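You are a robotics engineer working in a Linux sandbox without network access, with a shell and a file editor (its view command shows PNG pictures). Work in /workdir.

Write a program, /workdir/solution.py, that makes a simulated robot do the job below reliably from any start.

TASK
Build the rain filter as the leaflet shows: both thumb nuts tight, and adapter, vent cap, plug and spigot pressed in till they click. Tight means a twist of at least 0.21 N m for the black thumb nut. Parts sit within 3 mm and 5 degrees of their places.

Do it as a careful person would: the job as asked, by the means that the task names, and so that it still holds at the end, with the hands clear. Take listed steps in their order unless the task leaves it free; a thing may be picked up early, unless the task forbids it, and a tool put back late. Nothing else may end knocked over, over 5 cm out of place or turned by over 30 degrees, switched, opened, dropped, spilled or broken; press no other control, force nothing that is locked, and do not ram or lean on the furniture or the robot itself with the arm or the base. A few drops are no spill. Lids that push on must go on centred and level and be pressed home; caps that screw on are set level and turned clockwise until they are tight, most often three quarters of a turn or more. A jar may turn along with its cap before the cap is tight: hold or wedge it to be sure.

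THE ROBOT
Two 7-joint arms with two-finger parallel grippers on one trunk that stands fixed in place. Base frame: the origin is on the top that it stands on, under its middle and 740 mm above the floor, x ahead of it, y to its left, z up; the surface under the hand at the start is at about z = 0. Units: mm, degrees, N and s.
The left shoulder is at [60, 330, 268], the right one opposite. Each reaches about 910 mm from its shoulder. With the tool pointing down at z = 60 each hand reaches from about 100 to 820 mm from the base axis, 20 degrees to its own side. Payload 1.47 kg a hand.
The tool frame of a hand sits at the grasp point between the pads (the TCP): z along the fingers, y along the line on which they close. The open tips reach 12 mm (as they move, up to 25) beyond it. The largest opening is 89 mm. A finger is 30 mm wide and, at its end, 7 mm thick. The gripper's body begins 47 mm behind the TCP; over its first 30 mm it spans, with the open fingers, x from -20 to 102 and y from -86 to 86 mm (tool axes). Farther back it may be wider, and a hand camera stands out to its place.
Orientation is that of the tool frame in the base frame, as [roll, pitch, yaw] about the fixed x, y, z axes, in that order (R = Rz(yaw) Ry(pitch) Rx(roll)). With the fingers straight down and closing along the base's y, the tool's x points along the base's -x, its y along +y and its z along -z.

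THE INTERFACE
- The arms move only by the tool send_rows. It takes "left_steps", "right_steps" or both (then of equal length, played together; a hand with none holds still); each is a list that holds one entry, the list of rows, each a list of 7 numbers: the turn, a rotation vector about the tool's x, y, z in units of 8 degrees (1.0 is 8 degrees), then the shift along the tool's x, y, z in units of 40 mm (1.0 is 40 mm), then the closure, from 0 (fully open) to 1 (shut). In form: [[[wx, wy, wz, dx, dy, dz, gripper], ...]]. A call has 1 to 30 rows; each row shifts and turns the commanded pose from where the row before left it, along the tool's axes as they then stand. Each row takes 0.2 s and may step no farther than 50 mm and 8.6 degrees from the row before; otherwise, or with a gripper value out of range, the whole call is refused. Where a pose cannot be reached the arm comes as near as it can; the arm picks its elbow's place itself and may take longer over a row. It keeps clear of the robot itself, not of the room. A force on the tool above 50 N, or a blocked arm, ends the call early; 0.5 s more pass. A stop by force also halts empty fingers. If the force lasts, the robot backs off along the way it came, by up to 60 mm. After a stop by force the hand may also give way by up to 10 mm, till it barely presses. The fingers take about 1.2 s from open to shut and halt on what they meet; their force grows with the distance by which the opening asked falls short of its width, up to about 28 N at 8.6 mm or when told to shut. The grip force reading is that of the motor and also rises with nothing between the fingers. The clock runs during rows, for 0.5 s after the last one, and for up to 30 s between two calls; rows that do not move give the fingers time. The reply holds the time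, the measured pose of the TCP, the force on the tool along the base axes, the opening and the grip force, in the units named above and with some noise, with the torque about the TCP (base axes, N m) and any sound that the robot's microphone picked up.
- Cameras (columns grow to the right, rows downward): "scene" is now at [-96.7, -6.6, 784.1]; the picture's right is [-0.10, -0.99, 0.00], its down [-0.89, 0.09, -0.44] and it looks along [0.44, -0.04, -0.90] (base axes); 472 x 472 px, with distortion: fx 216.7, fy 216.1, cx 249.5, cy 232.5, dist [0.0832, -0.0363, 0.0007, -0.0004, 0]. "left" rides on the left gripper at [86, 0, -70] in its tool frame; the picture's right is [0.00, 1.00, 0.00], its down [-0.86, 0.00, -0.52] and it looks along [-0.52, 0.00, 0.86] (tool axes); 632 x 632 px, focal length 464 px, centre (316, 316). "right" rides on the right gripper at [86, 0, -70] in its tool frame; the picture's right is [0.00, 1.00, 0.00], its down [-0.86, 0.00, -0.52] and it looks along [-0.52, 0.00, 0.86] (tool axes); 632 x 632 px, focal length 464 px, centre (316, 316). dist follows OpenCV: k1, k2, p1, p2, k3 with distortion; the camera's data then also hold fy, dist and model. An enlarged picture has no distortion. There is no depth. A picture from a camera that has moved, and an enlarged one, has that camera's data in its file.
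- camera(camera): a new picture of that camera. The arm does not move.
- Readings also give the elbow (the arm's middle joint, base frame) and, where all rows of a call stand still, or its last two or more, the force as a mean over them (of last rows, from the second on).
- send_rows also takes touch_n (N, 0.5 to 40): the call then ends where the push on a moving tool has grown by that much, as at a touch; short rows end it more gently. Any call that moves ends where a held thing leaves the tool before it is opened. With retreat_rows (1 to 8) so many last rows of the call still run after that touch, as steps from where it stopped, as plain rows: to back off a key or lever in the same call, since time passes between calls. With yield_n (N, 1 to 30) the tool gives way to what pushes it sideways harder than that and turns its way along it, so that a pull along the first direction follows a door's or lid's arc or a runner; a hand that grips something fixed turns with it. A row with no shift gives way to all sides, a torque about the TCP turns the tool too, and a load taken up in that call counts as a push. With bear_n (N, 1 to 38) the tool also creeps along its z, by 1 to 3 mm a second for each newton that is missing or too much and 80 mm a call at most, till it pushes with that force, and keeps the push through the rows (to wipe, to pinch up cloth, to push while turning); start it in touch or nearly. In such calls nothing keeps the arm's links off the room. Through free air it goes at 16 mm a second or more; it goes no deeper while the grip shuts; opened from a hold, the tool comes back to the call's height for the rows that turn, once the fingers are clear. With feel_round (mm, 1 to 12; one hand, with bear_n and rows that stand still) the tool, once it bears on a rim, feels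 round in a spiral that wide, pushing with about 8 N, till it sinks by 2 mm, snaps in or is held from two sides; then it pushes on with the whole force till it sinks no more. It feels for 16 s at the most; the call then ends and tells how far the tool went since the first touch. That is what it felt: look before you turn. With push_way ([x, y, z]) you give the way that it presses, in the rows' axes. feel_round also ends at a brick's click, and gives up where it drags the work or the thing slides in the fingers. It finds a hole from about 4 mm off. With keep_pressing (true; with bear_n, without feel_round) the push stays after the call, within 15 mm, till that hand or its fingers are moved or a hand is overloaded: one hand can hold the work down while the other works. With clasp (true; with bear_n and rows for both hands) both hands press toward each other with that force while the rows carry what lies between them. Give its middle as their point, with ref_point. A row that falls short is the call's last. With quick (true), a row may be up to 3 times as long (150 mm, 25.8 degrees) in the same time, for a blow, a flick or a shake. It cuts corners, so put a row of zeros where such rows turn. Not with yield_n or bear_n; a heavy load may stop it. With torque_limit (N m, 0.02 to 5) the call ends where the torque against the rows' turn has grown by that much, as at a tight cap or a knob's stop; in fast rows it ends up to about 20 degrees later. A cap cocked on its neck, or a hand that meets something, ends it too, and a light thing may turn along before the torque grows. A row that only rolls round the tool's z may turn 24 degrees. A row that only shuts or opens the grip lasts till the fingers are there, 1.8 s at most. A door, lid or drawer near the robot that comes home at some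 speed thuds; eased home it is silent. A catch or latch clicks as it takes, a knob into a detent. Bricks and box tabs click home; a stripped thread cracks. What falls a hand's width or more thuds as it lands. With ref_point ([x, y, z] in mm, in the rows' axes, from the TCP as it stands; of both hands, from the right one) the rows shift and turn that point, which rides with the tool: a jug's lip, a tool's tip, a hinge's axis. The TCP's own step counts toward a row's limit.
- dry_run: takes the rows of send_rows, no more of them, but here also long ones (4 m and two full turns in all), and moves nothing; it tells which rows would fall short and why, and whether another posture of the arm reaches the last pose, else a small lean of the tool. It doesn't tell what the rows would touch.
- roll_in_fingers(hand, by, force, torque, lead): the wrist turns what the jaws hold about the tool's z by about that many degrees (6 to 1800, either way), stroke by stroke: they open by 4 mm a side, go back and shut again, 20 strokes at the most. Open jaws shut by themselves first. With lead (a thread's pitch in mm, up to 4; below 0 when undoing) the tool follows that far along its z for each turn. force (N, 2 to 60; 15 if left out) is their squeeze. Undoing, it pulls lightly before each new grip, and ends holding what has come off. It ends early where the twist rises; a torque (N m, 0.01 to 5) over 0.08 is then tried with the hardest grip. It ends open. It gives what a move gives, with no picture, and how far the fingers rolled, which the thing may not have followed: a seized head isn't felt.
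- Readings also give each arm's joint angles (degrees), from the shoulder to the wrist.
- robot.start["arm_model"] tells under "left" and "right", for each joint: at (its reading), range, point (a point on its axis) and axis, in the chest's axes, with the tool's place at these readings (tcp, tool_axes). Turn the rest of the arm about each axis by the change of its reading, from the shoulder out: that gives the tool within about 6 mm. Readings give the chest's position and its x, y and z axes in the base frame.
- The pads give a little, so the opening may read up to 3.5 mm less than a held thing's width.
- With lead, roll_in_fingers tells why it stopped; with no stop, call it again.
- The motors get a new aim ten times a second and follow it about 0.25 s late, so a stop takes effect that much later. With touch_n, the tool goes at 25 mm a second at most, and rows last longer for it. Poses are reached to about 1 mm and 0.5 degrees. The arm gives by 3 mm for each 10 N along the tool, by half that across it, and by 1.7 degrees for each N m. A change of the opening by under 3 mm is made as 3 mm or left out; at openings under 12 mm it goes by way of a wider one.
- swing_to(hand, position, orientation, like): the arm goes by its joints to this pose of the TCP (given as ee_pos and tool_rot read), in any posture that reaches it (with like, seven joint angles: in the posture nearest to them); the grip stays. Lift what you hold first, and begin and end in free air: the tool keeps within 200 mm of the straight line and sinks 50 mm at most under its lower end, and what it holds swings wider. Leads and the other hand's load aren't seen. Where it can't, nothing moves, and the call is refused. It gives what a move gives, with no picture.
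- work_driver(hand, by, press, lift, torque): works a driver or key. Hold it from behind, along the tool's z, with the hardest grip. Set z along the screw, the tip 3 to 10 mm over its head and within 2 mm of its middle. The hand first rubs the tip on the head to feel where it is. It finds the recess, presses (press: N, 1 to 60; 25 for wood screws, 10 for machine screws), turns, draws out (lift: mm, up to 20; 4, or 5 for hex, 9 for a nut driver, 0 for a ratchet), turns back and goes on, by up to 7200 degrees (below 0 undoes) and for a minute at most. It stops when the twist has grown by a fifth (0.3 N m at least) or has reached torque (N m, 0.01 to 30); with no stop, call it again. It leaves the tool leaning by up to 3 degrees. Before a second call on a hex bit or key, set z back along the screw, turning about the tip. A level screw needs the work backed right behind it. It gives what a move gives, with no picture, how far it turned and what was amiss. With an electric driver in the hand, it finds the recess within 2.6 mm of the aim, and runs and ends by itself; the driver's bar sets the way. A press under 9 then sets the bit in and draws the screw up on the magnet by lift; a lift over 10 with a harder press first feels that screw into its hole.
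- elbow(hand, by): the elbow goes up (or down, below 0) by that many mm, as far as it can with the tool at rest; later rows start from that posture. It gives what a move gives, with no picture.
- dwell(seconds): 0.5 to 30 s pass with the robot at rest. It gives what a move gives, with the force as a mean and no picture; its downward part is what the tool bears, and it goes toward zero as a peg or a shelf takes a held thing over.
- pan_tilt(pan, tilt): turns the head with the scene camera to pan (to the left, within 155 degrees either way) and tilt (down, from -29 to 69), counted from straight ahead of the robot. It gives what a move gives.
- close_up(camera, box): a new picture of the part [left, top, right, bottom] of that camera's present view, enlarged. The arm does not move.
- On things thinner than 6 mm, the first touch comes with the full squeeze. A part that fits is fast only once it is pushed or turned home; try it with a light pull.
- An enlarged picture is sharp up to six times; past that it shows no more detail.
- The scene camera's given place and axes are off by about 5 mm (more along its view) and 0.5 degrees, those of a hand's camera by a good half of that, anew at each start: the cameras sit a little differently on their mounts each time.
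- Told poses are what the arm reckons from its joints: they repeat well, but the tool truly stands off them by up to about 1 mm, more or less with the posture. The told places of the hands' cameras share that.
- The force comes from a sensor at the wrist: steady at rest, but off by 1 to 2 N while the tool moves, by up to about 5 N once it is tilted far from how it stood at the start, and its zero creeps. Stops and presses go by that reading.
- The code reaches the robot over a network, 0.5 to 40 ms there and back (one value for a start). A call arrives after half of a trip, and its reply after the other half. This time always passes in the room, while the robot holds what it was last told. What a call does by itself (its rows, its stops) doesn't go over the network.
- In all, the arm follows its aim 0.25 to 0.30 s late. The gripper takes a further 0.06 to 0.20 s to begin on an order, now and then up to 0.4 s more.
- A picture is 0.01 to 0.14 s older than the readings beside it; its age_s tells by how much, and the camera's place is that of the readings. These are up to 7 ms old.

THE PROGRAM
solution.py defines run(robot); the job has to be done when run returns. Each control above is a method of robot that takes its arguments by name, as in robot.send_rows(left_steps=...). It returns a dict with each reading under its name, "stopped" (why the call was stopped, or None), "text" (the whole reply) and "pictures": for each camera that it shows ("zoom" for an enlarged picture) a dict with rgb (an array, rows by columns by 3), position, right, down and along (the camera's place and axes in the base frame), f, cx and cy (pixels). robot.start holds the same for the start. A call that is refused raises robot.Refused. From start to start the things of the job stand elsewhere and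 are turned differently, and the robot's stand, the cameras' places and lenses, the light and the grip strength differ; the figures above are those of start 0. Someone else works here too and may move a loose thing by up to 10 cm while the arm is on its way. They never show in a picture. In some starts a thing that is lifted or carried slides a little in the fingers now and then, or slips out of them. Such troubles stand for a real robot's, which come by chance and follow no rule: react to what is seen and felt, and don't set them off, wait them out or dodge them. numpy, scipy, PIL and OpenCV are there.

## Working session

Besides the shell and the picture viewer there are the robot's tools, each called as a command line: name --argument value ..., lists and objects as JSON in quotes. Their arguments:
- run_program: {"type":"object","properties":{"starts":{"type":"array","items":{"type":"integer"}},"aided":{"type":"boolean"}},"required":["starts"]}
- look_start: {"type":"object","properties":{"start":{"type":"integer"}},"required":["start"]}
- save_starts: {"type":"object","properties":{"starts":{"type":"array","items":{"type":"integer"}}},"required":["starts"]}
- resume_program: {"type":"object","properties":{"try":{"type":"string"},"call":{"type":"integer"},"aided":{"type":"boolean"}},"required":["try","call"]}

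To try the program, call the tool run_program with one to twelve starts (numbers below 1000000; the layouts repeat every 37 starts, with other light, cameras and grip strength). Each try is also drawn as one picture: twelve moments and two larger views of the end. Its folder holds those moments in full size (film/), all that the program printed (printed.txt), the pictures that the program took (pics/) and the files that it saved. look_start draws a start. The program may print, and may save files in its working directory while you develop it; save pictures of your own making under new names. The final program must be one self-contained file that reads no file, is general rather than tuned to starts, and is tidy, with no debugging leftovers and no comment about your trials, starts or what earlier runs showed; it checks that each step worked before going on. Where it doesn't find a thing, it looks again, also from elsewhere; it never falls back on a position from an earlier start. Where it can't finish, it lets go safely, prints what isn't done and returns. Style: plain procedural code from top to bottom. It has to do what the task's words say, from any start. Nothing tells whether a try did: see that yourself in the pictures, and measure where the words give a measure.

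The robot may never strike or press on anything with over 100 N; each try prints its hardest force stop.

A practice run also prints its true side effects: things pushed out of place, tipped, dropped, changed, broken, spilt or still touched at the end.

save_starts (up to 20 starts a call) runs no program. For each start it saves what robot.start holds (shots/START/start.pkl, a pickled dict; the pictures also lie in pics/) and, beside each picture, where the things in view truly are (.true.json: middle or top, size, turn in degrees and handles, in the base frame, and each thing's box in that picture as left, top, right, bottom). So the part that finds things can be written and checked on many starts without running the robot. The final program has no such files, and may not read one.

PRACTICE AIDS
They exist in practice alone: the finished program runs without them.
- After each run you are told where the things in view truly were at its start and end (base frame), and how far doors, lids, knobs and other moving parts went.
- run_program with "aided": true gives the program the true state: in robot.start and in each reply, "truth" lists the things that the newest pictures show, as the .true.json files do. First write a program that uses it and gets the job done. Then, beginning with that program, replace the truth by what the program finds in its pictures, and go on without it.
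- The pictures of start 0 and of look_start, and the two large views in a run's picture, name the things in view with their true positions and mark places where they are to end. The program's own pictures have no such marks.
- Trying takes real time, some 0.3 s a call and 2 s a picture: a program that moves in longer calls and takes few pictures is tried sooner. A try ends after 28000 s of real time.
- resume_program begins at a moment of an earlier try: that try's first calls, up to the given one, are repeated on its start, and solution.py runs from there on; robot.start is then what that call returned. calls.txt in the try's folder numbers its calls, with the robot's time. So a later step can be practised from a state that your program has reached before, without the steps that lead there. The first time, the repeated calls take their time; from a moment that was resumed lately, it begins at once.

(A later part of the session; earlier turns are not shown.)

```bash
cd /workdir && ls && ls dev dev/keep && wc -l src/*.py && cat dev/build.sh && cat dev/states.py
```

```text
__pycache__
dev
pics
runs
shots
solution.py
src
start0
v
dev:
_inspect.py
_resume.py
ba.py
ba1.py
ba1_ctool.pkl
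ba1_tool.pkl
ba2.pkl
ba2.py
base0.py
both.sh
build.sh
cal0.pkl
cal0l.pkl
calib0.py
calls.py
clean.py
data.py
dbg.sh
debug.py
drops.py
equiv.py
exp1.py
exp2.py
exp3.py
exp_drop.py
exp_drop2.py
exp_drop3.py
exp_lid.py
geo.py
holdstats.py
inside.py
keep
lib.py
logger.py
mkinspect.py
mkresume.py
mkresume_clean.py
mont.py
mounts.pkl
old10.py
old_finding.py
only.py
pics.py
plan_all.py
probe.py
probe_b.pkl
probe_rows.pkl
scores.py
slips.py
states.py
sub.py
surv.py
t1.py
t10.py
t11.py
t12.py
t13.py
t2.py
t20.py
t21.py
t22.py
t23.py
t24.py
t25.py
t26.py
t27.py
t28.py
t29.py
t3.py
t30.py
t31.py
t32.py
t33.py
t34.py
t35.py
t36.py
t37.py
t38.py
t39.py
t4.py
t40.py
t41.py
t42.py
t43.py
t44.py
t45.py
t46.py
t47.py
t48.py
t48b.py
t49.py
t5.py
t50.py
t51.py
t52.py
t53.py
t54.py
t55.py
t56.py
t57.py
t58.py
t59.py
t6.py
t60.py
t61.py
t62.py
t63.py
t64.py
t65.py
t66.py
t7.py
t70.py
t71.py
t72.py
t73.py
t74.py
t8.py
t80.py
t9.py
truth.py
why.py
x1.py
x2.py

dev/keep:
solution_039.py
src_ctx10_start
src_ctx11_pre
src_ctx12_start
src_ctx13_a
src_ctx13_b
  209 src/a_geometry.py
  127 src/b_shapes.py
  104 src/c_arm.py
  276 src/d_moves.py
  189 src/e_grips.py
  133 src/f_fitting.py
  306 src/g_finding.py
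  110 src/h_looking.py
  521 src/i_steps.py
 1975 total
#!/bin/bash
# build.sh [extra files]: solution.py from src and the extras
cd /workdir; cat src/*.py "$@" > solution.py; python3 -m py_compile solution.py && wc -l solution.py
exec(open('/workdir/dev/data.py').read())
np.set_printoptions(precision=1,suppress=True,linewidth=170)
def read_states(run):
    out={}
    with open(f'/workdir/runs/{run}/states.pkl','rb') as f:
        while True:
            try: n,tag,d=pickle.load(f)
            except EOFError: return out
            d.setdefault('trails',{'left':[],'right':[]})
            if 'neighbours' in d['places']: d['places'].setdefault('verge',d['places']['neighbours'])
            out[(n+1) if tag=='look' else (n,tag)]=SimpleNamespace(**d)
class Run:
    def __init__(s,run):
        s.run=run; s.states=read_states(run); s.log=read_log(run)
        fs=sorted(f for f in glob.glob(f'/workdir/runs/{run}/pics/*.png') if not os.path.basename(f).startswith('000_')); fs.sort(key=lambda f:int(os.path.basename(f).split('_')[0]))
        s.files=dict(zip([n for n,name,a,r in s.log if name=='camera'],fs)); s.truth={n:r.get('truth',[]) for n,name,a,r in s.log}
    def at(s,n):
        job=s.states[n]; job.clicked=False; shot=shot_of(s.files[n])
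        job.robot=SimpleNamespace(camera=lambda camera:{'pictures':{camera:shot}},truth=s.truth[n])
        p=look(job); p.shot=shot; return job,p
def true_of(job,name,near=None):
    c=[t for t in job.robot.truth if TRUE.get(t['name'])==(name if name not in NUTS else 'first nut')]
    return min(c,key=lambda t:np.linalg.norm(np.array(t['centre'])-(0 if near is None else near))) if c else None
def now_at(R,n):
    return [r for k,name,a,r in R.log if k<=n and 'left_ee_pos' in r and name!='camera'][-1]
def job_at(R,n):
    key=max((k for k in R.states if (k if isinstance(k,int) else k[0])<=n),key=lambda k:k if isinstance(k,int) else k[0]+0.5)
    job=R.states[key]; job.now=now_at(R,n); return job
```

```bash
cd /workdir && cat src/c_arm.py src/d_moves.py
```

```text
# ---------------------------------------------------------------- the arms' geometry

JOINT_MARGIN = np.array([8, 6, 8, 4, 8, 6, 18])
JOINT_WEIGHT = np.array([1, 1.2, 0.8, 0.8, 0.5, 0.5, 0.25])
PARKED = np.array([-150.0, -20, 0, 110, 0, 90, 0])


def chain(arm, angles):
    """For each row of joint angles, how each of the seven links stands against the start."""
    change = np.radians(np.atleast_2d(angles) - arm["at"])
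    links, total = [], np.eye(4)
    for k in range(7):
        cross, angle = np.cross(np.eye(3), arm["axis"][k]), change[:, k, None, None]
        step = np.tile(np.eye(4), (len(change), 1, 1))
        step[:, :3, :3] += np.sin(angle) * cross + (1 - np.cos(angle)) * (cross @ cross)
        step[:, :3, 3] = arm["point"][k] - step[:, :3, :3] @ arm["point"][k]
        total = total @ step
        links.append(total)
    return np.stack(links, 1)


def tool_poses(arm, angles):
    return chain(arm, angles)[:, 6] @ arm["tool"]


def describe_arm(start, hand):
    """Joint axes and a string of balls that wraps the links, as they stand at the start."""
    model = start["arm_model"][hand]
    chest = frame(start["chest position"], np.transpose(start["chest axes"]))
    point, axis = carry(chest, model["point"]), unit(np.array(model["axis"]) @ chest[:3, :3].T)
    arm = dict(at=np.array(model["at"]), range=np.array(model["range"]), point=point, axis=axis,
               tool=read_pose(start, hand))
    arm["range"][5, 0] = 0  # the wrist shakes where it passes through straight
    arm["clockwise"] = np.sign(axis[6] @ arm["tool"][:3, 2])
    shoulder, top, elbow, wrist, knuckle = point[1], point[2], point[3], point[4], point[6]
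    upper, fore = unit(top - shoulder), axis[4] * np.sign(axis[4] @ (wrist - elbow))
    bend = wrist - fore * (fore @ (wrist - elbow))
    side = 1 if hand == "right" else -1
    shoulder_side, elbow_side, wrist_side = side * axis[1], -side * axis[3], side * axis[5]
    spans = [(0, shoulder - 120 * UP, shoulder, 47),
             (1, shoulder + 80 * shoulder_side, shoulder + 75 * shoulder_side + 70 * upper, 48),
             (1, shoulder + 55 * shoulder_side + 100 * upper, shoulder + 150 * upper, 47),
             (2, shoulder + 190 * upper, elbow, 46),
             (3, elbow + 70 * elbow_side, bend + 60 * elbow_side + 60 * fore, 44),
             (3, bend + 40 * elbow_side + 90 * fore, bend + 140 * fore, 44),
             (4, bend + 180 * fore, wrist - 100 * fore, 42),
             (4, wrist - 70 * fore + 30 * wrist_side, wrist + 45 * wrist_side, 36),
             (5, wrist, knuckle, 42), (5, knuckle, knuckle - 105 * arm["tool"][:3, 2], 42)]
    balls = []
    for link, begin, end, radius in spans:
        for part in np.linspace(0, 1, int(np.linalg.norm(end - begin) / 45) + 2):
            balls.append([link, radius, *(begin + part * (end - begin))])
    balls = np.array(balls)
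    arm.update(ball_link=balls[:, 0].astype(int), ball_radius=balls[:, 1], ball_place=balls[:, 2:])
    return arm


def link_balls(arm, angles):
    links = chain(arm, angles)[:, arm["ball_link"]]
    return np.einsum("nbij,bj->nbi", links[..., :3, :3], arm["ball_place"]) + links[..., :3, 3]


def solve_angles(arm, poses, angles, pull=0.1, rounds=45):
    """From these angles, joint angles that give each pose, and whether they do. A pull keeps the elbow up."""
    angles = np.array(angles, float)
    low, high = arm["range"][:, 0] + JOINT_MARGIN, arm["range"][:, 1] - JOINT_MARGIN
    for k in range(rounds):
        links = chain(arm, angles)
        tools = links[:, 6] @ arm["tool"]
        axes = np.einsum("njab,jb->nja", links[..., :3, :3], arm["axis"])
        points = np.einsum("njab,jb->nja", links[..., :3, :3], arm["point"]) + links[..., :3, 3]
        slopes = np.concatenate([np.cross(axes, tools[:, None, :3, 3] - points) / 250, axes], 2).transpose(0, 2, 1)
        twist = Rotation.from_matrix(poses[:, :3, :3] @ tools[:, :3, :3].transpose(0, 2, 1)).as_rotvec()
        miss = np.c_[(poses[:, :3, 3] - tools[:, :3, 3]) / 250, twist]
        size = np.linalg.norm(miss, axis=1)
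        if not np.any(pull) and size.max() < 2e-4:
            break
        drift = -np.radians(angles) * (0, 0, 1, 0, 0.15, 0, 0) * pull * (k < rounds - 10)
        wanted = miss * np.minimum(1, 0.5 / np.maximum(size, 1e-9))[:, None] - np.einsum("nij,nj->ni", slopes, drift)
        stiffness = slopes @ slopes.transpose(0, 2, 1) + np.eye(6) * (1e-4 + 0.02 * np.minimum(size, 1))[:, None, None]
        step = np.einsum("nij,ni->nj", slopes, np.linalg.solve(stiffness, wanted[..., None])[..., 0]) + drift
        angles = np.clip(angles + np.degrees(step), low, high)
    return angles, size < 1e-3


def first_angles(arm, poses):
    """A rough posture for each pose: facing it, elbow up, the wrist rolled about right."""
    wrists = poses[:, :3, 3] - 250 * poses[:, :3, 2] - arm["point"][1]
    angles = np.tile([0.0, 0, 0, 100, 0, 80, 0], (len(poses), 1))
    angles[:, 0] = np.degrees(np.arctan2(wrists[:, 1], wrists[:, 0])) * np.sign(arm["axis"][0, 2])
    links = chain(arm, angles)[:, 6]
    twist = Rotation.from_matrix((poses @ inverse(links @ arm["tool"]))[:, :3, :3]).as_quat(canonical=True)
    along = np.einsum("ni,ni->n", twist[:, :3], links[:, :3, :3] @ arm["axis"][6])
    angles[:, 6] = np.degrees(2 * np.arctan2(along, twist[:, 3]))
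    return angles


def awkwardness(arm, angles):
    """A cost for postures near the joints' ends, with the elbow swung out or with the arm stretched."""
    room = np.minimum(angles - arm["range"][:, 0], arm["range"][:, 1] - angles)
    return ((np.maximum(1 - room / (30, 25, 30, 22, 30, 25, 45), 0) ** 2).sum(-1) * 4
            + (angles[..., 2] / 60) ** 2 + np.maximum(1 - angles[..., 3] / 60, 0) * 4)


# ---------------------------------------------------------------- moving an arm

HANDS = ("left", "right")
OPEN = 88.8
STILL = [0.0] * 6
HARDEST_PUSH = 47.0
BODY_POINTS = skin(HAND_BODY, 14)


class Trouble(Exception):
    """A step did not work."""


class Missing(Trouble):
    """A part was looked for everywhere in vain."""


def call(job, control, **arguments):
    """Call the robot, and note its readings and whether something has clicked in and not popped out again."""
    try:
        reply = getattr(job.robot, control)(**arguments)
    except job.robot.Refused as refusal:
        raise Trouble(f"{control} was refused: {refusal}")
    job.now = job.now if control == "camera" else reply
    heard = str(reply.get("heard"))
    job.clicked = (job.clicked or "snap" in heard) and "pop" not in heard
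    return reply


def tool(job, hand):
    return read_pose(job.now, hand)


def posture(job, hand):
    return np.array(job.now[hand + "_joint angles"], float)


def width(job, hand):
    return job.now[hand + "_grip_width"]


def force(job, hand):
    return np.array(job.now.get(hand + "_mean force", job.now[hand + "_force"]), float)


def other(hand):
    return HANDS[hand == "left"]


def room(job, without=()):
    """The shape of everything that stands about."""
    return BENCH + TRUNK + [solid for name, pose in job.places.items() if name not in without
                            for solid in placed(SHAPES[name], pose)]


def arm_shape(job, hand, angles):
    arm = job.arms[hand]
    balls = [ball(radius + 22, frame(place)) for radius, place in zip(arm["ball_radius"], link_balls(arm, angles)[0])]
    return balls + placed(finger_shape(OPEN) + HAND_BODY, tool_poses(arm, angles)[0])


def hand_points(opening, step):
    return np.vstack([skin(finger_shape(opening), step), BODY_POINTS])


def load_points(job, step):
    """Points on the working hand and on what it holds."""
    held = [carry(job.held.pose, skin(SHAPES[job.held.name], step))] if job.held else []
    return np.vstack([hand_points(width(job, job.working), step), *held])


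def link_room(arm, angles, obstacles):
    """How far the links stay from the obstacles, and the hand from the robot itself, in each posture."""
    balls, moving = link_balls(arm, angles), arm["ball_link"] > 0
    inner = arm["ball_link"] < 3
    hull = carry_each(tool_poses(arm, angles), HULL_PLACES)
    own = np.linalg.norm(hull[:, :, None] - balls[:, None, inner], axis=-1) - arm["ball_radius"][inner]
    return np.min([clearance(obstacles, balls[:, moving], arm["ball_radius"][moving]),
                   (own.min(2) - HULL_RADII).min(1) - 10, clearance(ARM_BASES, hull, HULL_RADII)], 0)


def least_room(job):
    """The room that the arm needs; more for a part that is not yet held, as it may come to sit a little off."""
    return 4.0 if job.held else 6.0


def reach(job, hand, poses, obstacles):
    """For each tool pose, the posture and its cost (infinite where there is none)."""
    arm = job.arms[hand]
    seeds = first_angles(arm, poses)
    seeds = np.vstack([seeds, seeds + (-45, -30, 45, 30, 0, 0, 0), seeds + (45, -30, -45, 30, 0, 0, 0)])
    pulls = np.repeat([[0.15], [0.0], [0.0]], len(poses), 0)
    angles, arrived = solve_angles(arm, np.tile(poses, (3, 1, 1)), seeds, pulls)
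    cost = np.full(len(angles), np.inf)
    if arrived.any():
        free = link_room(arm, angles[arrived], obstacles)
        cost[arrived] = np.where(free > least_room(job), awkwardness(arm, angles[arrived]) + (30 - free) / 10, np.inf)
    best = cost.reshape(3, -1).argmin(0) * len(poses) + np.arange(len(poses))
    return angles[best], cost[best]


def follow(job, hand, angles, poses):
    """The postures in which the arm passes through these poses from these angles on, or None."""
    postures = []
    for pose in poses:
        angles, arrived = solve_angles(job.arms[hand], pose[None], np.atleast_2d(angles), pull=0, rounds=25)
        if not arrived[0]:
            return None
        postures.append(angles[0])
    return np.array(postures)


def shortest_way(stops, open_way, blocked):
    """The shortest chain of stops from the first to the second whose legs are all open; or None."""
    lengths, tested = np.linalg.norm((stops[:, None] - stops) * JOINT_WEIGHT, axis=2) + 12, set()
    for a, b in blocked:
        lengths[a, b] = lengths[b, a] = 0
    for attempt in range(1500):
        before, order = dijkstra(lengths, indices=1, return_predecessors=True)[1], [0]
        while before[order[-1]] >= 0:
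            order.append(before[order[-1]])
        if len(order) == 1:
            return None
        for a, b in set(zip(order, order[1:])) - tested:
            if not open_way(stops[a], stops[b]):
                lengths[a, b] = lengths[b, a] = 0
                blocked.append((a, b))
                break
            tested.add((a, b))
        else:
            return stops[order]


def route(job, goal):
    """Postures that lead the working arm clear of everything to the goal posture, if need be the way it came."""
    hand = job.working
    arm, ends = job.arms[hand], np.array([posture(job, hand), goal])
    obstacles = room(job) + arm_shape(job, other(hand), posture(job, other(hand)))
    points = load_points(job, 10)

    def room_at(angles):
        hand_room = clearance(obstacles, carry_each(tool_poses(arm, angles), points))
        return np.minimum(link_room(arm, angles, obstacles), hand_room)

    at_ends, end_poses = room_at(ends), tool_poses(arm, ends)

    def free(angles):
        return room_at(angles) >= np.minimum(18, (at_ends - 1.5 + 0.4 * np.abs(angles[:, None] - ends).max(2)).min(1))

    def open_way(a, b):
        path = np.linspace(a, b, int(np.abs((b - a) * JOINT_WEIGHT).max() / 1.5) + 2)
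        return free(path[::5]).all() and free(path).all()

    if open_way(*ends):
        return ends
    near = [shift(z=height) @ end_poses for height in (35, 70, 130, 220)]
    near += [end_poses @ shift(z=-back) for back in (40, 90)]
    pairs = [solve_angles(arm, poses, ends, pull=0.05)[0] for poses in near]
    pairs += [ends * (1, 0, 0, 0, 0, 0, 1) + PARKED * (0, 1, 1, 1, 1, 1, 0)]
    plain, stops, blocked = np.vstack(pairs + [pair.mean(0) for pair in pairs] + job.trails[hand][-8:]), ends, []
    for scatter in (0, 4, 7, 10, 14):
        more = np.clip(plain + job.chance.normal(0, scatter, plain.shape) / JOINT_WEIGHT, *(arm["range"].T * 0.97))
        stops = np.vstack([stops, more[free(more)]])
        if (way := shortest_way(stops, open_way, blocked)) is not None:
            return way
    raise Trouble(f"no free way for the {hand} arm")


def swing(job, angles):
    """Swing the working arm straight to a posture; where the robot declines, lead the tool along the same way."""
    hand = job.working
    *between, pose = tool_poses(job.arms[hand], np.linspace(posture(job, hand), angles, 5)[1:])
    try:
        reply = call(job, "swing_to", hand=hand, position=pose[:3, 3].tolist(), like=angles.tolist(),
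                     orientation=Rotation.from_matrix(pose[:3, :3]).as_euler("xyz", degrees=True).tolist())
    except Trouble:
        for stop in [*between, pose]:
            glide(job, stop)
    else:
        if reply["stopped"]:
            raise Trouble(f"the {hand} arm was stopped: {reply['stopped']}")


def travel(job, goal):
    """Bring the working arm through free air to a posture."""
    stops, job.way_back = route(job, goal), None
    job.trails[job.working] += list(stops[:-1])
    for begin, end in zip(stops, stops[1:]):
        legs = np.abs((end - begin) / (55, 45, 55, 55, 90, 70, 150)).max()
        for angles in np.linspace(begin, end, int(np.ceil(legs)) + 1)[1:] if legs > 0.005 else []:
            swing(job, angles)


def park(job, hand):
    job.working = hand
    if np.abs(posture(job, hand) - PARKED).max() > 8:
        travel(job, PARKED)


def work_with(job, hand):
    park(job, other(hand))
    job.working = hand


def send(job, rows, **options):
    """Send the working hand rows of a turn (degrees) and a shift (mm), which may end with a new opening (mm);
    tell whether something stopped them."""
    hand, steps = job.working, []
    for row in rows:
        job.openings[hand] = float(np.clip(row[6], 0, OPEN)) if len(row) > 6 else job.openings[hand]
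        steps.append([*(np.array(row[:6], float) / (8, 8, 8, 40, 40, 40)).tolist(), 1 - job.openings[hand] / OPEN])
    return bool(call(job, "send_rows", **{hand + "_steps": [steps]}, **options)["stopped"])


def rows_to(begin, end, step):
    """Rows that take the tool along a straight line."""
    twist, way = turn_of(inverse(begin) @ end), end[:3, 3] - begin[:3, 3]
    count = int(min(28, max(np.linalg.norm(way) / step, np.linalg.norm(twist) / 6) + 1))
    return [[*twist / count, *(begin @ turn(*twist * k / count))[:3, :3].T @ way / count] for k in range(count)]


def nudge(job, way):
    """Shift the tool a little along the base's axes, and let it come to rest."""
    return send(job, [[0, 0, 0, *tool(job, job.working)[:3, :3].T @ way], STILL, STILL])


def glide(job, pose, within=2.0):
    """Move the tool straight through free air to a pose, and correct until it is there."""
    for attempt in range(5):
        left_over = inverse(tool(job, job.working)) @ pose
        off = max(np.linalg.norm(left_over[:3, 3]), np.linalg.norm(turn_of(left_over)))
        if off < (within if attempt < 4 else 2.0):
            return
        rows = np.array(rows_to(tool(job, job.working), pose, 20.0)) * (1.0 if off > 1.5 else 0.6)
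        if attempt < 4 and send(job, [*rows, STILL]) and (job.held or "left the tool" not in job.now["stopped"]):
            raise Trouble("the hand was stopped: " + job.now["stopped"])
    raise Trouble("the hand fell short")


def feel_toward(job, pose, touch=5.0, step=3.0):
    """Move the tool slowly toward a pose till it touches something; give how far it stays short."""
    begin = tool(job, job.working)
    send(job, rows_to(begin, pose, step), touch_n=touch)
    return (pose[:3, 3] - tool(job, job.working)[:3, 3]) @ unit(pose[:3, 3] - begin[:3, 3])


def force_at_rest(job):
    send(job, [STILL] * 3)
    return force(job, job.working)


def ease(job, wanted):
    """Give way till the force on the tool is about as wanted."""
    for attempt in range(8):
        load = force(job, job.working) - wanted
        if np.linalg.norm(load) < 3.5:
            break
        nudge(job, load * 0.3)


def push_home(job, way, unloaded, furthest):
    """Push harder and harder, giving way to the sides, till something clicks or the tool has gone too far."""
    begin = tool(job, job.working)
    for stroke in range(30):
        load = force(job, job.working) - unloaded
        push = -load @ way
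        if job.clicked or push > HARDEST_PUSH or (tool(job, job.working) - begin)[:3, 3] @ way > furthest:
            break
        if nudge(job, way * np.clip((HARDEST_PUSH + 1 - push) / 4, 0.8, 3.0) + (load + push * way) * 0.2):
            break


def set_grip(job, opening):
    send(job, [[*STILL, opening]])
```

```bash
cd /workdir && cat src/e_grips.py
```

```text
# ---------------------------------------------------------------- choosing a grip

def spins(count):
    return np.array([turn(z=360 * k / count) for k in range(count)])


def both_ways(*leans):
    return sorted({side * lean for lean in leans for side in (-1, 1)})


def grips_at(height, span, leans, depths, sides=(0,), across=turn(), cost=0.0, upright=0.0):
    """Grips on a point of a part's axis. The tool leans about the closing line; the point lies a depth
    behind the finger tips and a little to one side of their middle."""
    point = shift(z=height) @ across @ turn(x=180)
    return [SimpleNamespace(span=span, pose=point @ turn(y=lean) @ shift(side, 0, depth - tip_reach(span)),
                            cost=cost + abs(abs(lean) - upright) / 12 + rank * 0.8 + abs(side) / 3)
            for lean in leans for rank, depth in enumerate(depths) for side in sides]


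def end_grips(low, high):
    """Grips on the two ends of a part that lies on its side."""
    return grips_at((low + high) / 2, high - low, (0,), (6, 3), SIDES, turn(x=90), cost=8)


def presses_at(height, opening, leans, spin=0.0, upright=0.0):
    """Ways to set the finger tips, or their leading edges, 5 mm off a part's face at this height."""
    point = shift(z=height + 5) @ turn(z=spin) @ turn(x=180)
    return [SimpleNamespace(span=opening, cost=abs(abs(lean) - upright) / 10,
                            pose=point @ turn(y=lean) @ shift(14.5 * np.sign(lean), 0, -tip_reach(opening)))
            for lean in leans]


LEANS, SIDES = both_ways(0, 12, 25, 38, 50, 65, 80, 90, 102), both_ways(0, 7)
FROM_BELOW = both_ways(115, 130, 145, 160)  # leans for a part that is upside down
STOPPER_GRIPS = grips_at(20, 26, both_ways(45, 60, 70, 80, 90, 100, 115), (8, 5, 2), upright=80)
# On the barb, with the fingers' edges just behind the spigot's shoulder, so that they can push it.
BARB = 14.0
BARB_GRIPS = [grip for lean, depths in ((90, (8, 5)), (80, (3,)), (70, (1,)), (60, (-3,))) for side in (-1, 1)
              for grip in grips_at(23.5, BARB, (side * lean,), depths, (side * 15.3,), cost=-5, upright=90)]
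# By the faces, best at the middle of the top edge, else round the rim; or, when it lies flat, by its long edges.
RIM_POINTS = [shift(39 * x, 0, 31 * z) @ turn(y=np.degrees(np.arctan2(x, z)))
              for x in (-1, 0, 1) for z in (-1, 0, 1) if x or z]
PLATE_GRIPS = (grips_at(62, 6, both_ways(0, 12, 25, 38), (8,))
               + [grip for point in RIM_POINTS
                  for grip in grips_at(36, 6, both_ways(0, 25, 50), (11, 4), both_ways(0, 12), point, cost=6)]
               + [grip for lean, depth in ((12, -1.6), (25, -5.3)) for way in (-90, 90)
                  for grip in grips_at(36, 72, (-lean, lean), (depth,), SIDES, turn(x=way), cost=12)])
GRIPS = {
    "basket": grips_at(64, 56, LEANS, (9, 4)) + grips_at(6, 49.5, FROM_BELOW, (9,)),
    "ball": grips_at(0, 36, (0,), (4,), SIDES),
    **dict.fromkeys(SLOTS, PLATE_GRIPS),
    "lid": [grip for way in (-90, 90) for grip in grips_at(16, 12, both_ways(0, 12, 25), (9, 4), across=turn(z=way))],
    **dict.fromkeys(NUTS, grips_at(10, NUT_WIDTH, LEANS, (6, 3, 0), SIDES)
                    + grips_at(6, NUT_WIDTH, FROM_BELOW, (3,), SIDES) + end_grips(0, 16)),
    "adapter": (grips_at(33, 57.8, LEANS, (11, 5)) + grips_at(33, 80.6, LEANS, (11,), across=turn(z=90), cost=3)
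                + [grip for way in (0, 90) for grip in grips_at(4, 49, FROM_BELOW, (3,), SIDES, turn(z=way))]),
    "vent cap": (grips_at(9, 24, LEANS, (5, 2, -1), SIDES) + grips_at(5, 24, FROM_BELOW, (2,), (-4, 4))
                 + end_grips(0, 19)),
    "plug": STOPPER_GRIPS + grips_at(6, 26, FROM_BELOW, (3,), (-4, 4)) + end_grips(-13, 22),
    "spigot": BARB_GRIPS + STOPPER_GRIPS + end_grips(-13, 41),
}
PRESSES = {"adapter": presses_at(23, 42, (0,), 90),
           "vent cap": presses_at(19, 0, both_ways(0, 20, 40)),
           "plug": presses_at(22, 0, both_ways(40, 55, 70, 82), upright=70),
           "spigot": presses_at(22, 16, both_ways(55, 70, 82), upright=70)}
DRAGS = [grip for spin in range(0, 360, 45) for grip in presses_at(0, 0, (0, 25), spin)]
SYMMETRY = {name: spins(2) if name in SLOTS or name == "adapter" else spins(24) for name in GRIPS}
SYMMETRY["lid"] = spins(1)
SYMMETRY["ball"] = np.array([spin @ turn(x=x, y=y) for spin in spins(24)
                             for x, y in [(0, y) for y in both_ways(0, 8, 16, 30)] + [(x, 0) for x in both_ways(10)]])
HOVER, LIFT = 60.0, 70.0


def hand_options(job, name, pose, grip, obstacles, slacks, way_out):
    """The tool poses at which this grip fits on a part at a pose, the widest safe opening for each, and their costs."""
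    poses = pose @ SYMMETRY[name] @ grip.pose
    poses = poses[poses[:, 2, 2] < -0.12]
    if not len(poses):
        return poses, np.zeros(0), np.zeros(0)
    margin, opening = np.full(len(poses), -np.inf), np.zeros(len(poses))
    floor, others = obstacles[:1], obstacles[1:]
    shut = carry_each(poses, hand_points(grip.span, 4))
    fits = np.flatnonzero((clearance(floor, shut, enough=8) > 1) & (clearance(others, shut, enough=8) > 1))
    for slack in slacks if len(fits) else []:
        wide = min(grip.span + slack, OPEN)
        points = hand_points(wide, 4)
        way_in = np.vstack([points, points[::3] - (0, 0, 20), points[::3] - (0, 0, 45)])
        free = clearance(others, carry_each(poses[fits], way_in), enough=8)
        free = np.minimum(free, clearance(others, shut[fits, ::2] + way_out, enough=8))
        free = np.minimum(free, (wide - grip.span) / 2 + 1 if slack else 8)
        better = free > margin[fits] + 0.3
        margin[fits[better]], opening[fits[better]] = free[better], wide
    failed = np.zeros(len(poses))
    for failure in job.failures:
        failed += np.abs((poses - failure)[:, :3] * (15, 15, 15, 0.2)).max((1, 2)) < 2
    keep = (margin > 0.7) & (failed < 3)
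    poses, opening, margin, failed = poses[keep], opening[keep], margin[keep], failed[keep]
    tilt = angle_from_up(-poses[:, :3, 2])
    sight_lines = np.hstack([carry_each(poses, np.linspace((0, 0, 15), (86, 0, -100), 30)),
                             carry_each(poses, np.linspace((0, 0, 15), (86, 0, -70), 30)) + 2 * way_out])
    blind = clearance(others, sight_lines, enough=8) < 2 if len(poses) else 0
    return poses, opening, 8 / (margin + 0.5) + (tilt / 35) ** 2 + 5 * blind + 4 * failed


def best_option(job, hand, options, obstacles, way_out):
    """The cheapest of these options that the arm can reach and leave again, both backward and by the motions in
    way_out; or None."""
    poses, openings, costs = options
    obstacles = obstacles + arm_shape(job, other(hand), PARKED)
    for first in range(0, len(poses), 48):
        order = np.argsort(costs)[first:first + 48]
        angles, arm_costs = reach(job, hand, poses[order], obstacles)
        totals = costs[order] + arm_costs + np.abs(angles[:, 6]) / 200
        found = []
        for k in np.argsort(totals)[:min(6, np.isfinite(totals).sum())]:
            if found and min(option.cost for option in found) < totals[k] + 0.5:
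                break
            pose = poses[order[k]]
            backed = follow(job, hand, angles[k], [pose @ shift(z=-back) for back in (HOVER / 2, HOVER)])
            lifted = follow(job, hand, angles[k], [motion @ pose for motion in way_out])
            if backed is None or lifted is None:
                continue
            free = link_room(job.arms[hand], np.vstack([angles[k], backed, lifted]), obstacles).min()
            passed = np.array([pose, pose @ shift(z=-HOVER), way_out[-1] @ pose, shift(z=50) @ way_out[-1] @ pose])
            if free > least_room(job) and clearance(obstacles, carry_each(passed, BODY_POINTS), enough=5).min() > 3:
                found.append(SimpleNamespace(hand=hand, pose=pose, opening=openings[order[k]], backed=backed[-1],
                                             angles=angles[k], lifted=lifted[-1],
                                             cost=totals[k] + max(10 - free, 0) + (hand != job.working) * 0.4))
        if found:
            return min(found, key=lambda option: option.cost)
    return None


def takes_of(job, name, pose, grips=None):
    """Each grip that takes a part from a pose, the plainest first, with the best option of each hand."""
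    obstacles, known = room(job, without=[name]), room(job, without=[name, "verge"])
    for grip in sorted(GRIPS[name] if grips is None else grips, key=lambda grip: grip.cost):
        options = hand_options(job, name, pose, grip, known, (22.0, 13.0, 7.0), 40 * UP)
        for hand in HANDS:
            if take := best_option(job, hand, options, obstacles, [shift(z=LIFT / 2), shift(z=LIFT)]):
                yield grip, take


def backing(place, way, back, slant):
    """The motion that draws a part back from its place against the way in. With a slant, it swings aside as it
    comes out, and the hand rolls up a little."""
    pivot, swung = frame(place[:3, 3] + 4 * way), slant * np.sqrt(back / 17)
    return pivot @ turn(z=swung) @ turn(*-0.3 * swung * way) @ inverse(pivot) @ frame(-way * back)


def plan_put(job, hand, name, grip, goal):
    """The best option for bringing a part in this grip to a goal; or None. The spigot can be pushed home by its
    barb only; where that leaves the hand no room before the port, it goes in on a slant."""
    pushed_in = name == "spigot" and goal.seat
    if pushed_in and grip.span != BARB:
        return None
    obstacles = room(job, without=[name])
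    options = hand_options(job, name, goal.pose, grip, obstacles, (12.0, 6.0), -goal.way * goal.lead / 2)
    for slant in (0, -33, 33) if pushed_in else (0,):
        way_out = [backing(goal.pose, goal.way, goal.lead * part, slant) for part in (0.3, 0.6, 1)]
        if option := best_option(job, hand, options, obstacles, way_out):
            option.slant = slant
            return option


def plan_move(job, name, takes, goal):
    """The best of these ways to take a part that also brings it to a goal; or None."""
    best = None
    for grip, take in takes:
        if best and best.cost < grip.cost + 3.5:
            break
        put = plan_put(job, take.hand, name, grip, goal)
        if put and (not best or grip.cost + take.cost + put.cost < best.cost):
            best = SimpleNamespace(grip=grip, take=take, cost=grip.cost + take.cost + put.cost)
    return best


def plan_reach(job, name, pose, grips, slacks, way_out):
    """The best hand and grip for working on a part that stays where it is."""
    obstacles, found = room(job, without=[name]), []
    for grip in grips:
        options = hand_options(job, name, pose, grip, obstacles, slacks, way_out)
        found += [(option.cost + grip.cost, option, grip) for hand in HANDS
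                  if (option := best_option(job, hand, options, obstacles, [frame(way_out)]))]
    if not found:
        raise Trouble("no hand reaches it")
    return min(found, key=lambda each: each[0])[1:]
```

```bash
cd /workdir && sed -n 1,270p src/i_steps.py
```

```text
# ---------------------------------------------------------------- taking and placing a part

BALL_DROP, STANDOFF = 19.0, 7.0
PUT_TRIES = 4


def seat_of(job, name):
    """The goal at which a part is let go in its place, with the play by which it may stay short of it. The ball
    drops the last bit into its ring."""
    depth, lead = SEATS[name][2:]
    pose, play = place_of(job, name) @ shift(z=BALL_DROP * (name == "ball")), max(3.5, depth / 5)
    return SimpleNamespace(pose=pose, way=-pose[:3, 2], depth=depth, lead=lead, play=1.8 if name in NUTS else play,
                           seat=True)


def resting_goal(name, pose):
    return SimpleNamespace(pose=pose, way=-UP, depth=25, lead=55, play=10 if name in SLOTS else 32, seat=False)


def change(name, before, after):
    """How far a part's middle has moved between two poses, and by how many degrees it has turned."""
    return (np.linalg.norm(carry(after, MIDDLES[name]) - carry(before, MIDDLES[name])),
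            np.linalg.norm(turn_of(inverse(before) @ after)) * (name != "ball"))


def approach(job, option):
    """Bring a hand, opened as far as needed, to where it hovers before a pose."""
    work_with(job, option.hand)
    if width(job, option.hand) > option.opening + 3:
        set_grip(job, option.opening)
    job.tried = option.pose
    travel(job, option.backed)
    job.way_back = option.pose @ shift(z=-HOVER)
    set_grip(job, option.opening)


def withdraw(job):
    """Back the hand straight out of its work."""
    job.way_back = tool(job, job.working) @ shift(z=-HOVER)
    glide(job, job.way_back)


def forget(job, name, place):
    job.places.pop(name, None)
    job.last_seen[name] = place


def doubt(job, name):
    """Give up the place at which a part seemed to be."""
    job.misses[name].append(job.places[name][:3, 3])
    forget(job, name, job.places[name][:3, 3])


def check_place(job, name, pictures):
    """Look again at a part that is about to be taken; it has to be about where it was."""
    before = job.places[name]
    if not best_pictures(job, name, pictures, before):
        return
    if not find_part(job, name, pictures):
        job.places[name] = before
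        doubt(job, name)
        raise Trouble("it is not where it was")
    moved, turned = change(name, before, job.places[name])
    if moved > 5 or turned > 8:
        raise Trouble("it lies otherwise than it seemed to")


def holding(job):
    return abs(width(job, job.working) - job.held.span) < 3.5


def take(job, name, plan):
    """Pick a part up."""
    hand, grip, pictures = plan.take.hand, plan.grip, []
    approach(job, plan.take)
    job.places[name] = plan.take.pose @ inverse(grip.pose)
    for back in (HOVER, 25):
        glide(job, job.places[name] @ grip.pose @ shift(z=-back), 0.7)
        pictures.append(look(job))
        check_place(job, name, pictures)
    aim = job.places[name] @ grip.pose
    glide(job, aim @ shift(z=-25), 0.4)
    if feel_toward(job, aim) > 3.5:
        raise Trouble("the fingers met something on the way to it")
    set_grip(job, grip.span - 9)
    if abs(width(job, hand) - grip.span) > 3.5:
        set_grip(job, plan.take.opening)
        job.misses[name].append(job.places[name][:3, 3])
        raise Trouble("the fingers did not close on it")
    at = tool(job, hand)
    centred = at @ frame((inverse(at) @ aim)[:3, 3] * (1, 0, 1)) @ inverse(grip.pose)
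    ahead = unit(np.cross(at[:3, 1], UP))
    axes = np.transpose([ahead, at[:3, 1], np.cross(ahead, at[:3, 1])])
    pose, score = match(job, name, [look(job)], centred, (1.5, 0.1, 0.3, 0.1, 1.5, 0.1), axes)
    pose = pose if score > LIKELY else centred
    job.held = SimpleNamespace(name=name, span=grip.span, pose=inverse(at) @ pose, home=pose, tries=0)
    forget(job, name, at[:3, 3])
    lift(job)


def lift(job):
    """Lift the held part straight up, or on a slant where something overhangs it."""
    at, things = tool(job, job.working), room(job, without=ZONES)[len(BENCH):]
    points = carry(at, load_points(job, 4))
    ways = LIFT * UP + np.vstack([(0, 0, 0), spins(8)[:, :3, 0] * 12])
    free = [clearance(things, points + np.linspace(way / 10, way, 10)[:, None], enough=4).sum() for way in ways]
    job.way_back = frame(ways[np.argmax(free) if max(free) > free[0] + 2 else 0]) @ at
    glide(job, job.way_back)


def check_hold(job, picture):
    """See whether the held part has slid down or swung in the fingers, and note where it now sits; tell whether
    the picture shows that. The spigot can also skew about the ridge of its barb."""
    held, at = job.held, tool(job, job.working)
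    if not holding(job):
        raise Trouble("it has left the fingers")
    before, pad = at @ held.pose, at @ shift(z=tip_reach(held.span) - 8)
    down = -unit(UP - at[2, 1] * at[:3, 1])
    aside, skew = (1.2, 4) if held.span == BARB else (0.25, 0.15)
    pose, score = match(job, held.name, [picture], before, (0.2, aside, 0.2, skew, 0.3, skew), at[:3, :3])
    for doubt, slides, leans in ((0.7, (0, 3, 6, 9, 12, 15), (0,)), (SURE, (-3, 3, 9), both_ways(6, 12, 20))):
        for slide, lean in product(slides, leans) if score < doubt else []:
            start = frame(down * slide) @ pad @ turn(y=lean) @ inverse(pad) @ before
            slid, slid_score = match(job, held.name, [picture], start, (1, aside, 1, skew, 2, skew), at[:3, :3])
            if slid_score - 0.08 > max(score, LIKELY):
                pose, score = slid, slid_score - 0.08
    pose = pose if score > LIKELY else before
    held.pose = inverse(at) @ pose
    moved, turned = change(held.name, before, pose)
    if moved > 3 or turned > 4:
        raise Trouble("it has slid in the fingers")
    return score > 0.18


def check_housing(job, picture):
    """Fit the housing, with all that is in it, to a close picture. Their noted places follow by a part of the
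    difference; give the rest, which holds for the hand that took the picture."""
    names, housing = ["housing", *job.seated], job.places["housing"]
    near = frame(picture.eye[:3, 3] + picture.eye[:3, 2] * 150)
    shape = [solid for name in names for solid in placed(SHAPES[name], inverse(near) @ job.places[name])]
    pose, share = fit([(picture, shape, hiders(job, picture, *names))], near, (0.8, 0.8, 0.25, 0.05, 0.05, 0.15), 12)
    difference = pose @ inverse(near) if share > 0.25 else frame()
    off = inverse(housing) @ difference @ housing
    followed = housing @ shift(*off[:2, 3] / 4) @ turn(z=turn_of(off)[2] / 4) @ inverse(housing)
    job.places.update({name: followed @ job.places[name] for name in names})
    return difference @ inverse(followed)


def insert(job, goal, end):
    """Move the held part slowly to where it rests, with the tool at end; where it meets a rim, feel for the way in."""
    name = job.held.name
    for side in (0, 1.2, -1.2, 2.4, -2.4, 3.6, -3.6) if name in SLOTS else ():
        aside = frame(goal.pose[:3, 0] * side) @ end
        glide(job, frame(-goal.way * (goal.depth + STANDOFF)) @ aside, 0.5)
        if feel_toward(job, frame(-goal.way * (goal.depth - 10)) @ aside, 3.0, 1.8) < 2:
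            end = aside
            break
    beyond = 0 if name == "ball" and goal.seat else 4
    short = feel_toward(job, frame(goal.way * beyond) @ end) - beyond
    if short > goal.play and goal.seat and name not in SLOTS and holding(job):
        send(job, [STILL] * 3, bear_n=8, feel_round=3, push_way=(tool(job, job.working)[:3, :3].T @ goal.way).tolist())
        short = (end - tool(job, job.working))[:3, 3] @ goal.way
    return short < goal.play


def put(job, goal):
    """Bring the held part to a goal, push it home there if it can click, and let go."""
    held, hand = job.held, job.working
    held.tries += 1
    option = plan_put(job, hand, held.name, held_grip(job), goal)
    if not option:
        held.tries += PUT_TRIES
        raise Trouble("this grip does not suit its place")
    place, job.tried = option.pose @ held.pose, option.pose
    spin = inverse(goal.pose) @ place
    travel(job, option.lifted)

    def tool_at(back):
        return backing(place, goal.way, back, option.slant) @ place @ inverse(held.pose)

    job.way_back = tool_at(goal.lead)
    for back in (goal.lead, goal.depth + STANDOFF):
        glide(job, tool_at(back), 0.7)
        picture = look(job)
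        if not check_hold(job, picture) and goal.seat:
            held.tries += PUT_TRIES
            raise Trouble("it does not show in the fingers as it should")
        if goal.seat:
            place = check_housing(job, picture) @ seat_of(job, held.name).pose @ spin
    glide(job, tool_at(goal.depth + STANDOFF), 0.4)
    unloaded = force_at_rest(job)
    for back in (12, 8, 5, 2) if option.slant else ():
        if feel_toward(job, tool_at(back), 10.0, 2.0) > 2.5:
            raise Trouble("it does not go in")
    arrived, pushed = insert(job, goal, tool_at(0)), goal.seat and held.name in PRESSES
    if arrived and pushed:
        push_home(job, goal.way, unloaded, 8.0 if held.name == "spigot" else 4.0)
    ease(job, unloaded - goal.way * 3 * pushed)
    if holding(job) and not (job.clicked and pushed or arrived and not (pushed and held.name == "spigot")):
        raise Trouble("it does not go in")
    set_grip(job, option.opening)
    job.held, job.places[held.name] = None, place_of(job, held.name) @ spin if goal.seat else place
    job.seated += [held.name] if goal.seat else []
    withdraw(job)


def held_grip(job):
    return SimpleNamespace(pose=inverse(job.held.pose), span=job.held.span)


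def as_it_is(name, pose, rise=0.0):
    """Ways for a part to rest on the bench, or hang just over it, tipped as it is at a pose."""
    return [shift(z=rise) @ rest for rest in resting(name, frame(axes=pose[:3, :3]), 6)]


def free_places(job, name, ways):
    """Goals on the bench near the housing, with room round them, where a part can be set down in these ways."""
    spots = carry(job.places["housing"], [(x, y, 0) for x in range(-160, 241, 20) for y in range(-400, 361, 20)])
    things = room(job, without=[name])[len(BENCH):]
    spots = spots[distance(things, spots + 10 * UP) > np.ptp(SKINS[name], axis=0).max() / 2 + 35]
    chosen = []
    for spot in sorted(spots, key=lambda spot: np.linalg.norm(spot - (330, 0, 0))):
        if all(np.linalg.norm(spot - earlier) > 90 for earlier in chosen):
            chosen.append(spot)
    return [resting_goal(name, frame(spot) @ rest) for spot in chosen[:4]
            for rests in ways for rest in rests[::max(len(rests) // 5, 1)]]


def plan_fetch(job, name):
    """The next move that gets a part toward its seat: which part to take and how, and where to set it down if not
    in the seat; or None. It may first have to lie better, or a neighbour may have to go."""
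    seat = seat_of(job, name)
    if plan := plan_move(job, name, takes_of(job, name, job.places[name]), seat):
        return name, plan, None
    takes = list(takes_of(job, name, job.places[name]))
    goals = free_places(job, name, RESTS[name]) if takes else []
    suiting = [grip for grip in GRIPS[name] if any(plan_put(job, hand, name, grip, seat) for hand in HANDS)]
    for goal in goals:
        onward = plan_move(job, name, takes_of(job, name, goal.pose, suiting), seat)
        if onward and (plan := plan_move(job, name, takes, goal)):
            return name, plan, goal
    gaps = {near: clearance(placed(SHAPES[near], job.places[near]), carry(job.places[name], SKINS[name]), enough=50)
            for near in SEATS if near in job.places and near not in (name, "lid", *job.seated)}
    for near in sorted((near for near in gaps if gaps[near] < 50), key=gaps.get):
        its_takes = list(takes_of(job, near, job.places[near]))
        for goal in free_places(job, near, [as_it_is(near, job.places[near])]):
            if plan := plan_move(job, near, its_takes, goal):
                return near, plan, goal
    for goal in job.chance.permutation(goals):
        if plan := plan_move(job, name, takes, goal):
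            return name, plan, goal
    return None


def drag(job, name):
    """Draw a part a little way toward more room, with the shut fingers on top of it."""
    points, things = carry(job.places[name], SKINS[name]), room(job, without=[name])[len(BENCH):]
    ways = spins(12)[:, :3, 0] * 40
    crowding = [np.exp(-distance(things, [points + way / 2, points + way]) / 10).mean() for way in ways]
    way = job.chance.choice(ways[np.argsort(crowding)[:3]])
    top = points[points[:, 2] > points[:, 2].max() - 3].mean(0)
    try:
        option, grip = plan_reach(job, name, frame(top), DRAGS, (0.0,), way)
        approach(job, option)
        glide(job, option.pose)
        feel_toward(job, shift(z=-15) @ option.pose)
        at = tool(job, job.working)
        send(job, rows_to(at, frame(way) @ at, 4.0), bear_n=6, yield_n=12, push_way=(-at[2, :3]).tolist())
```

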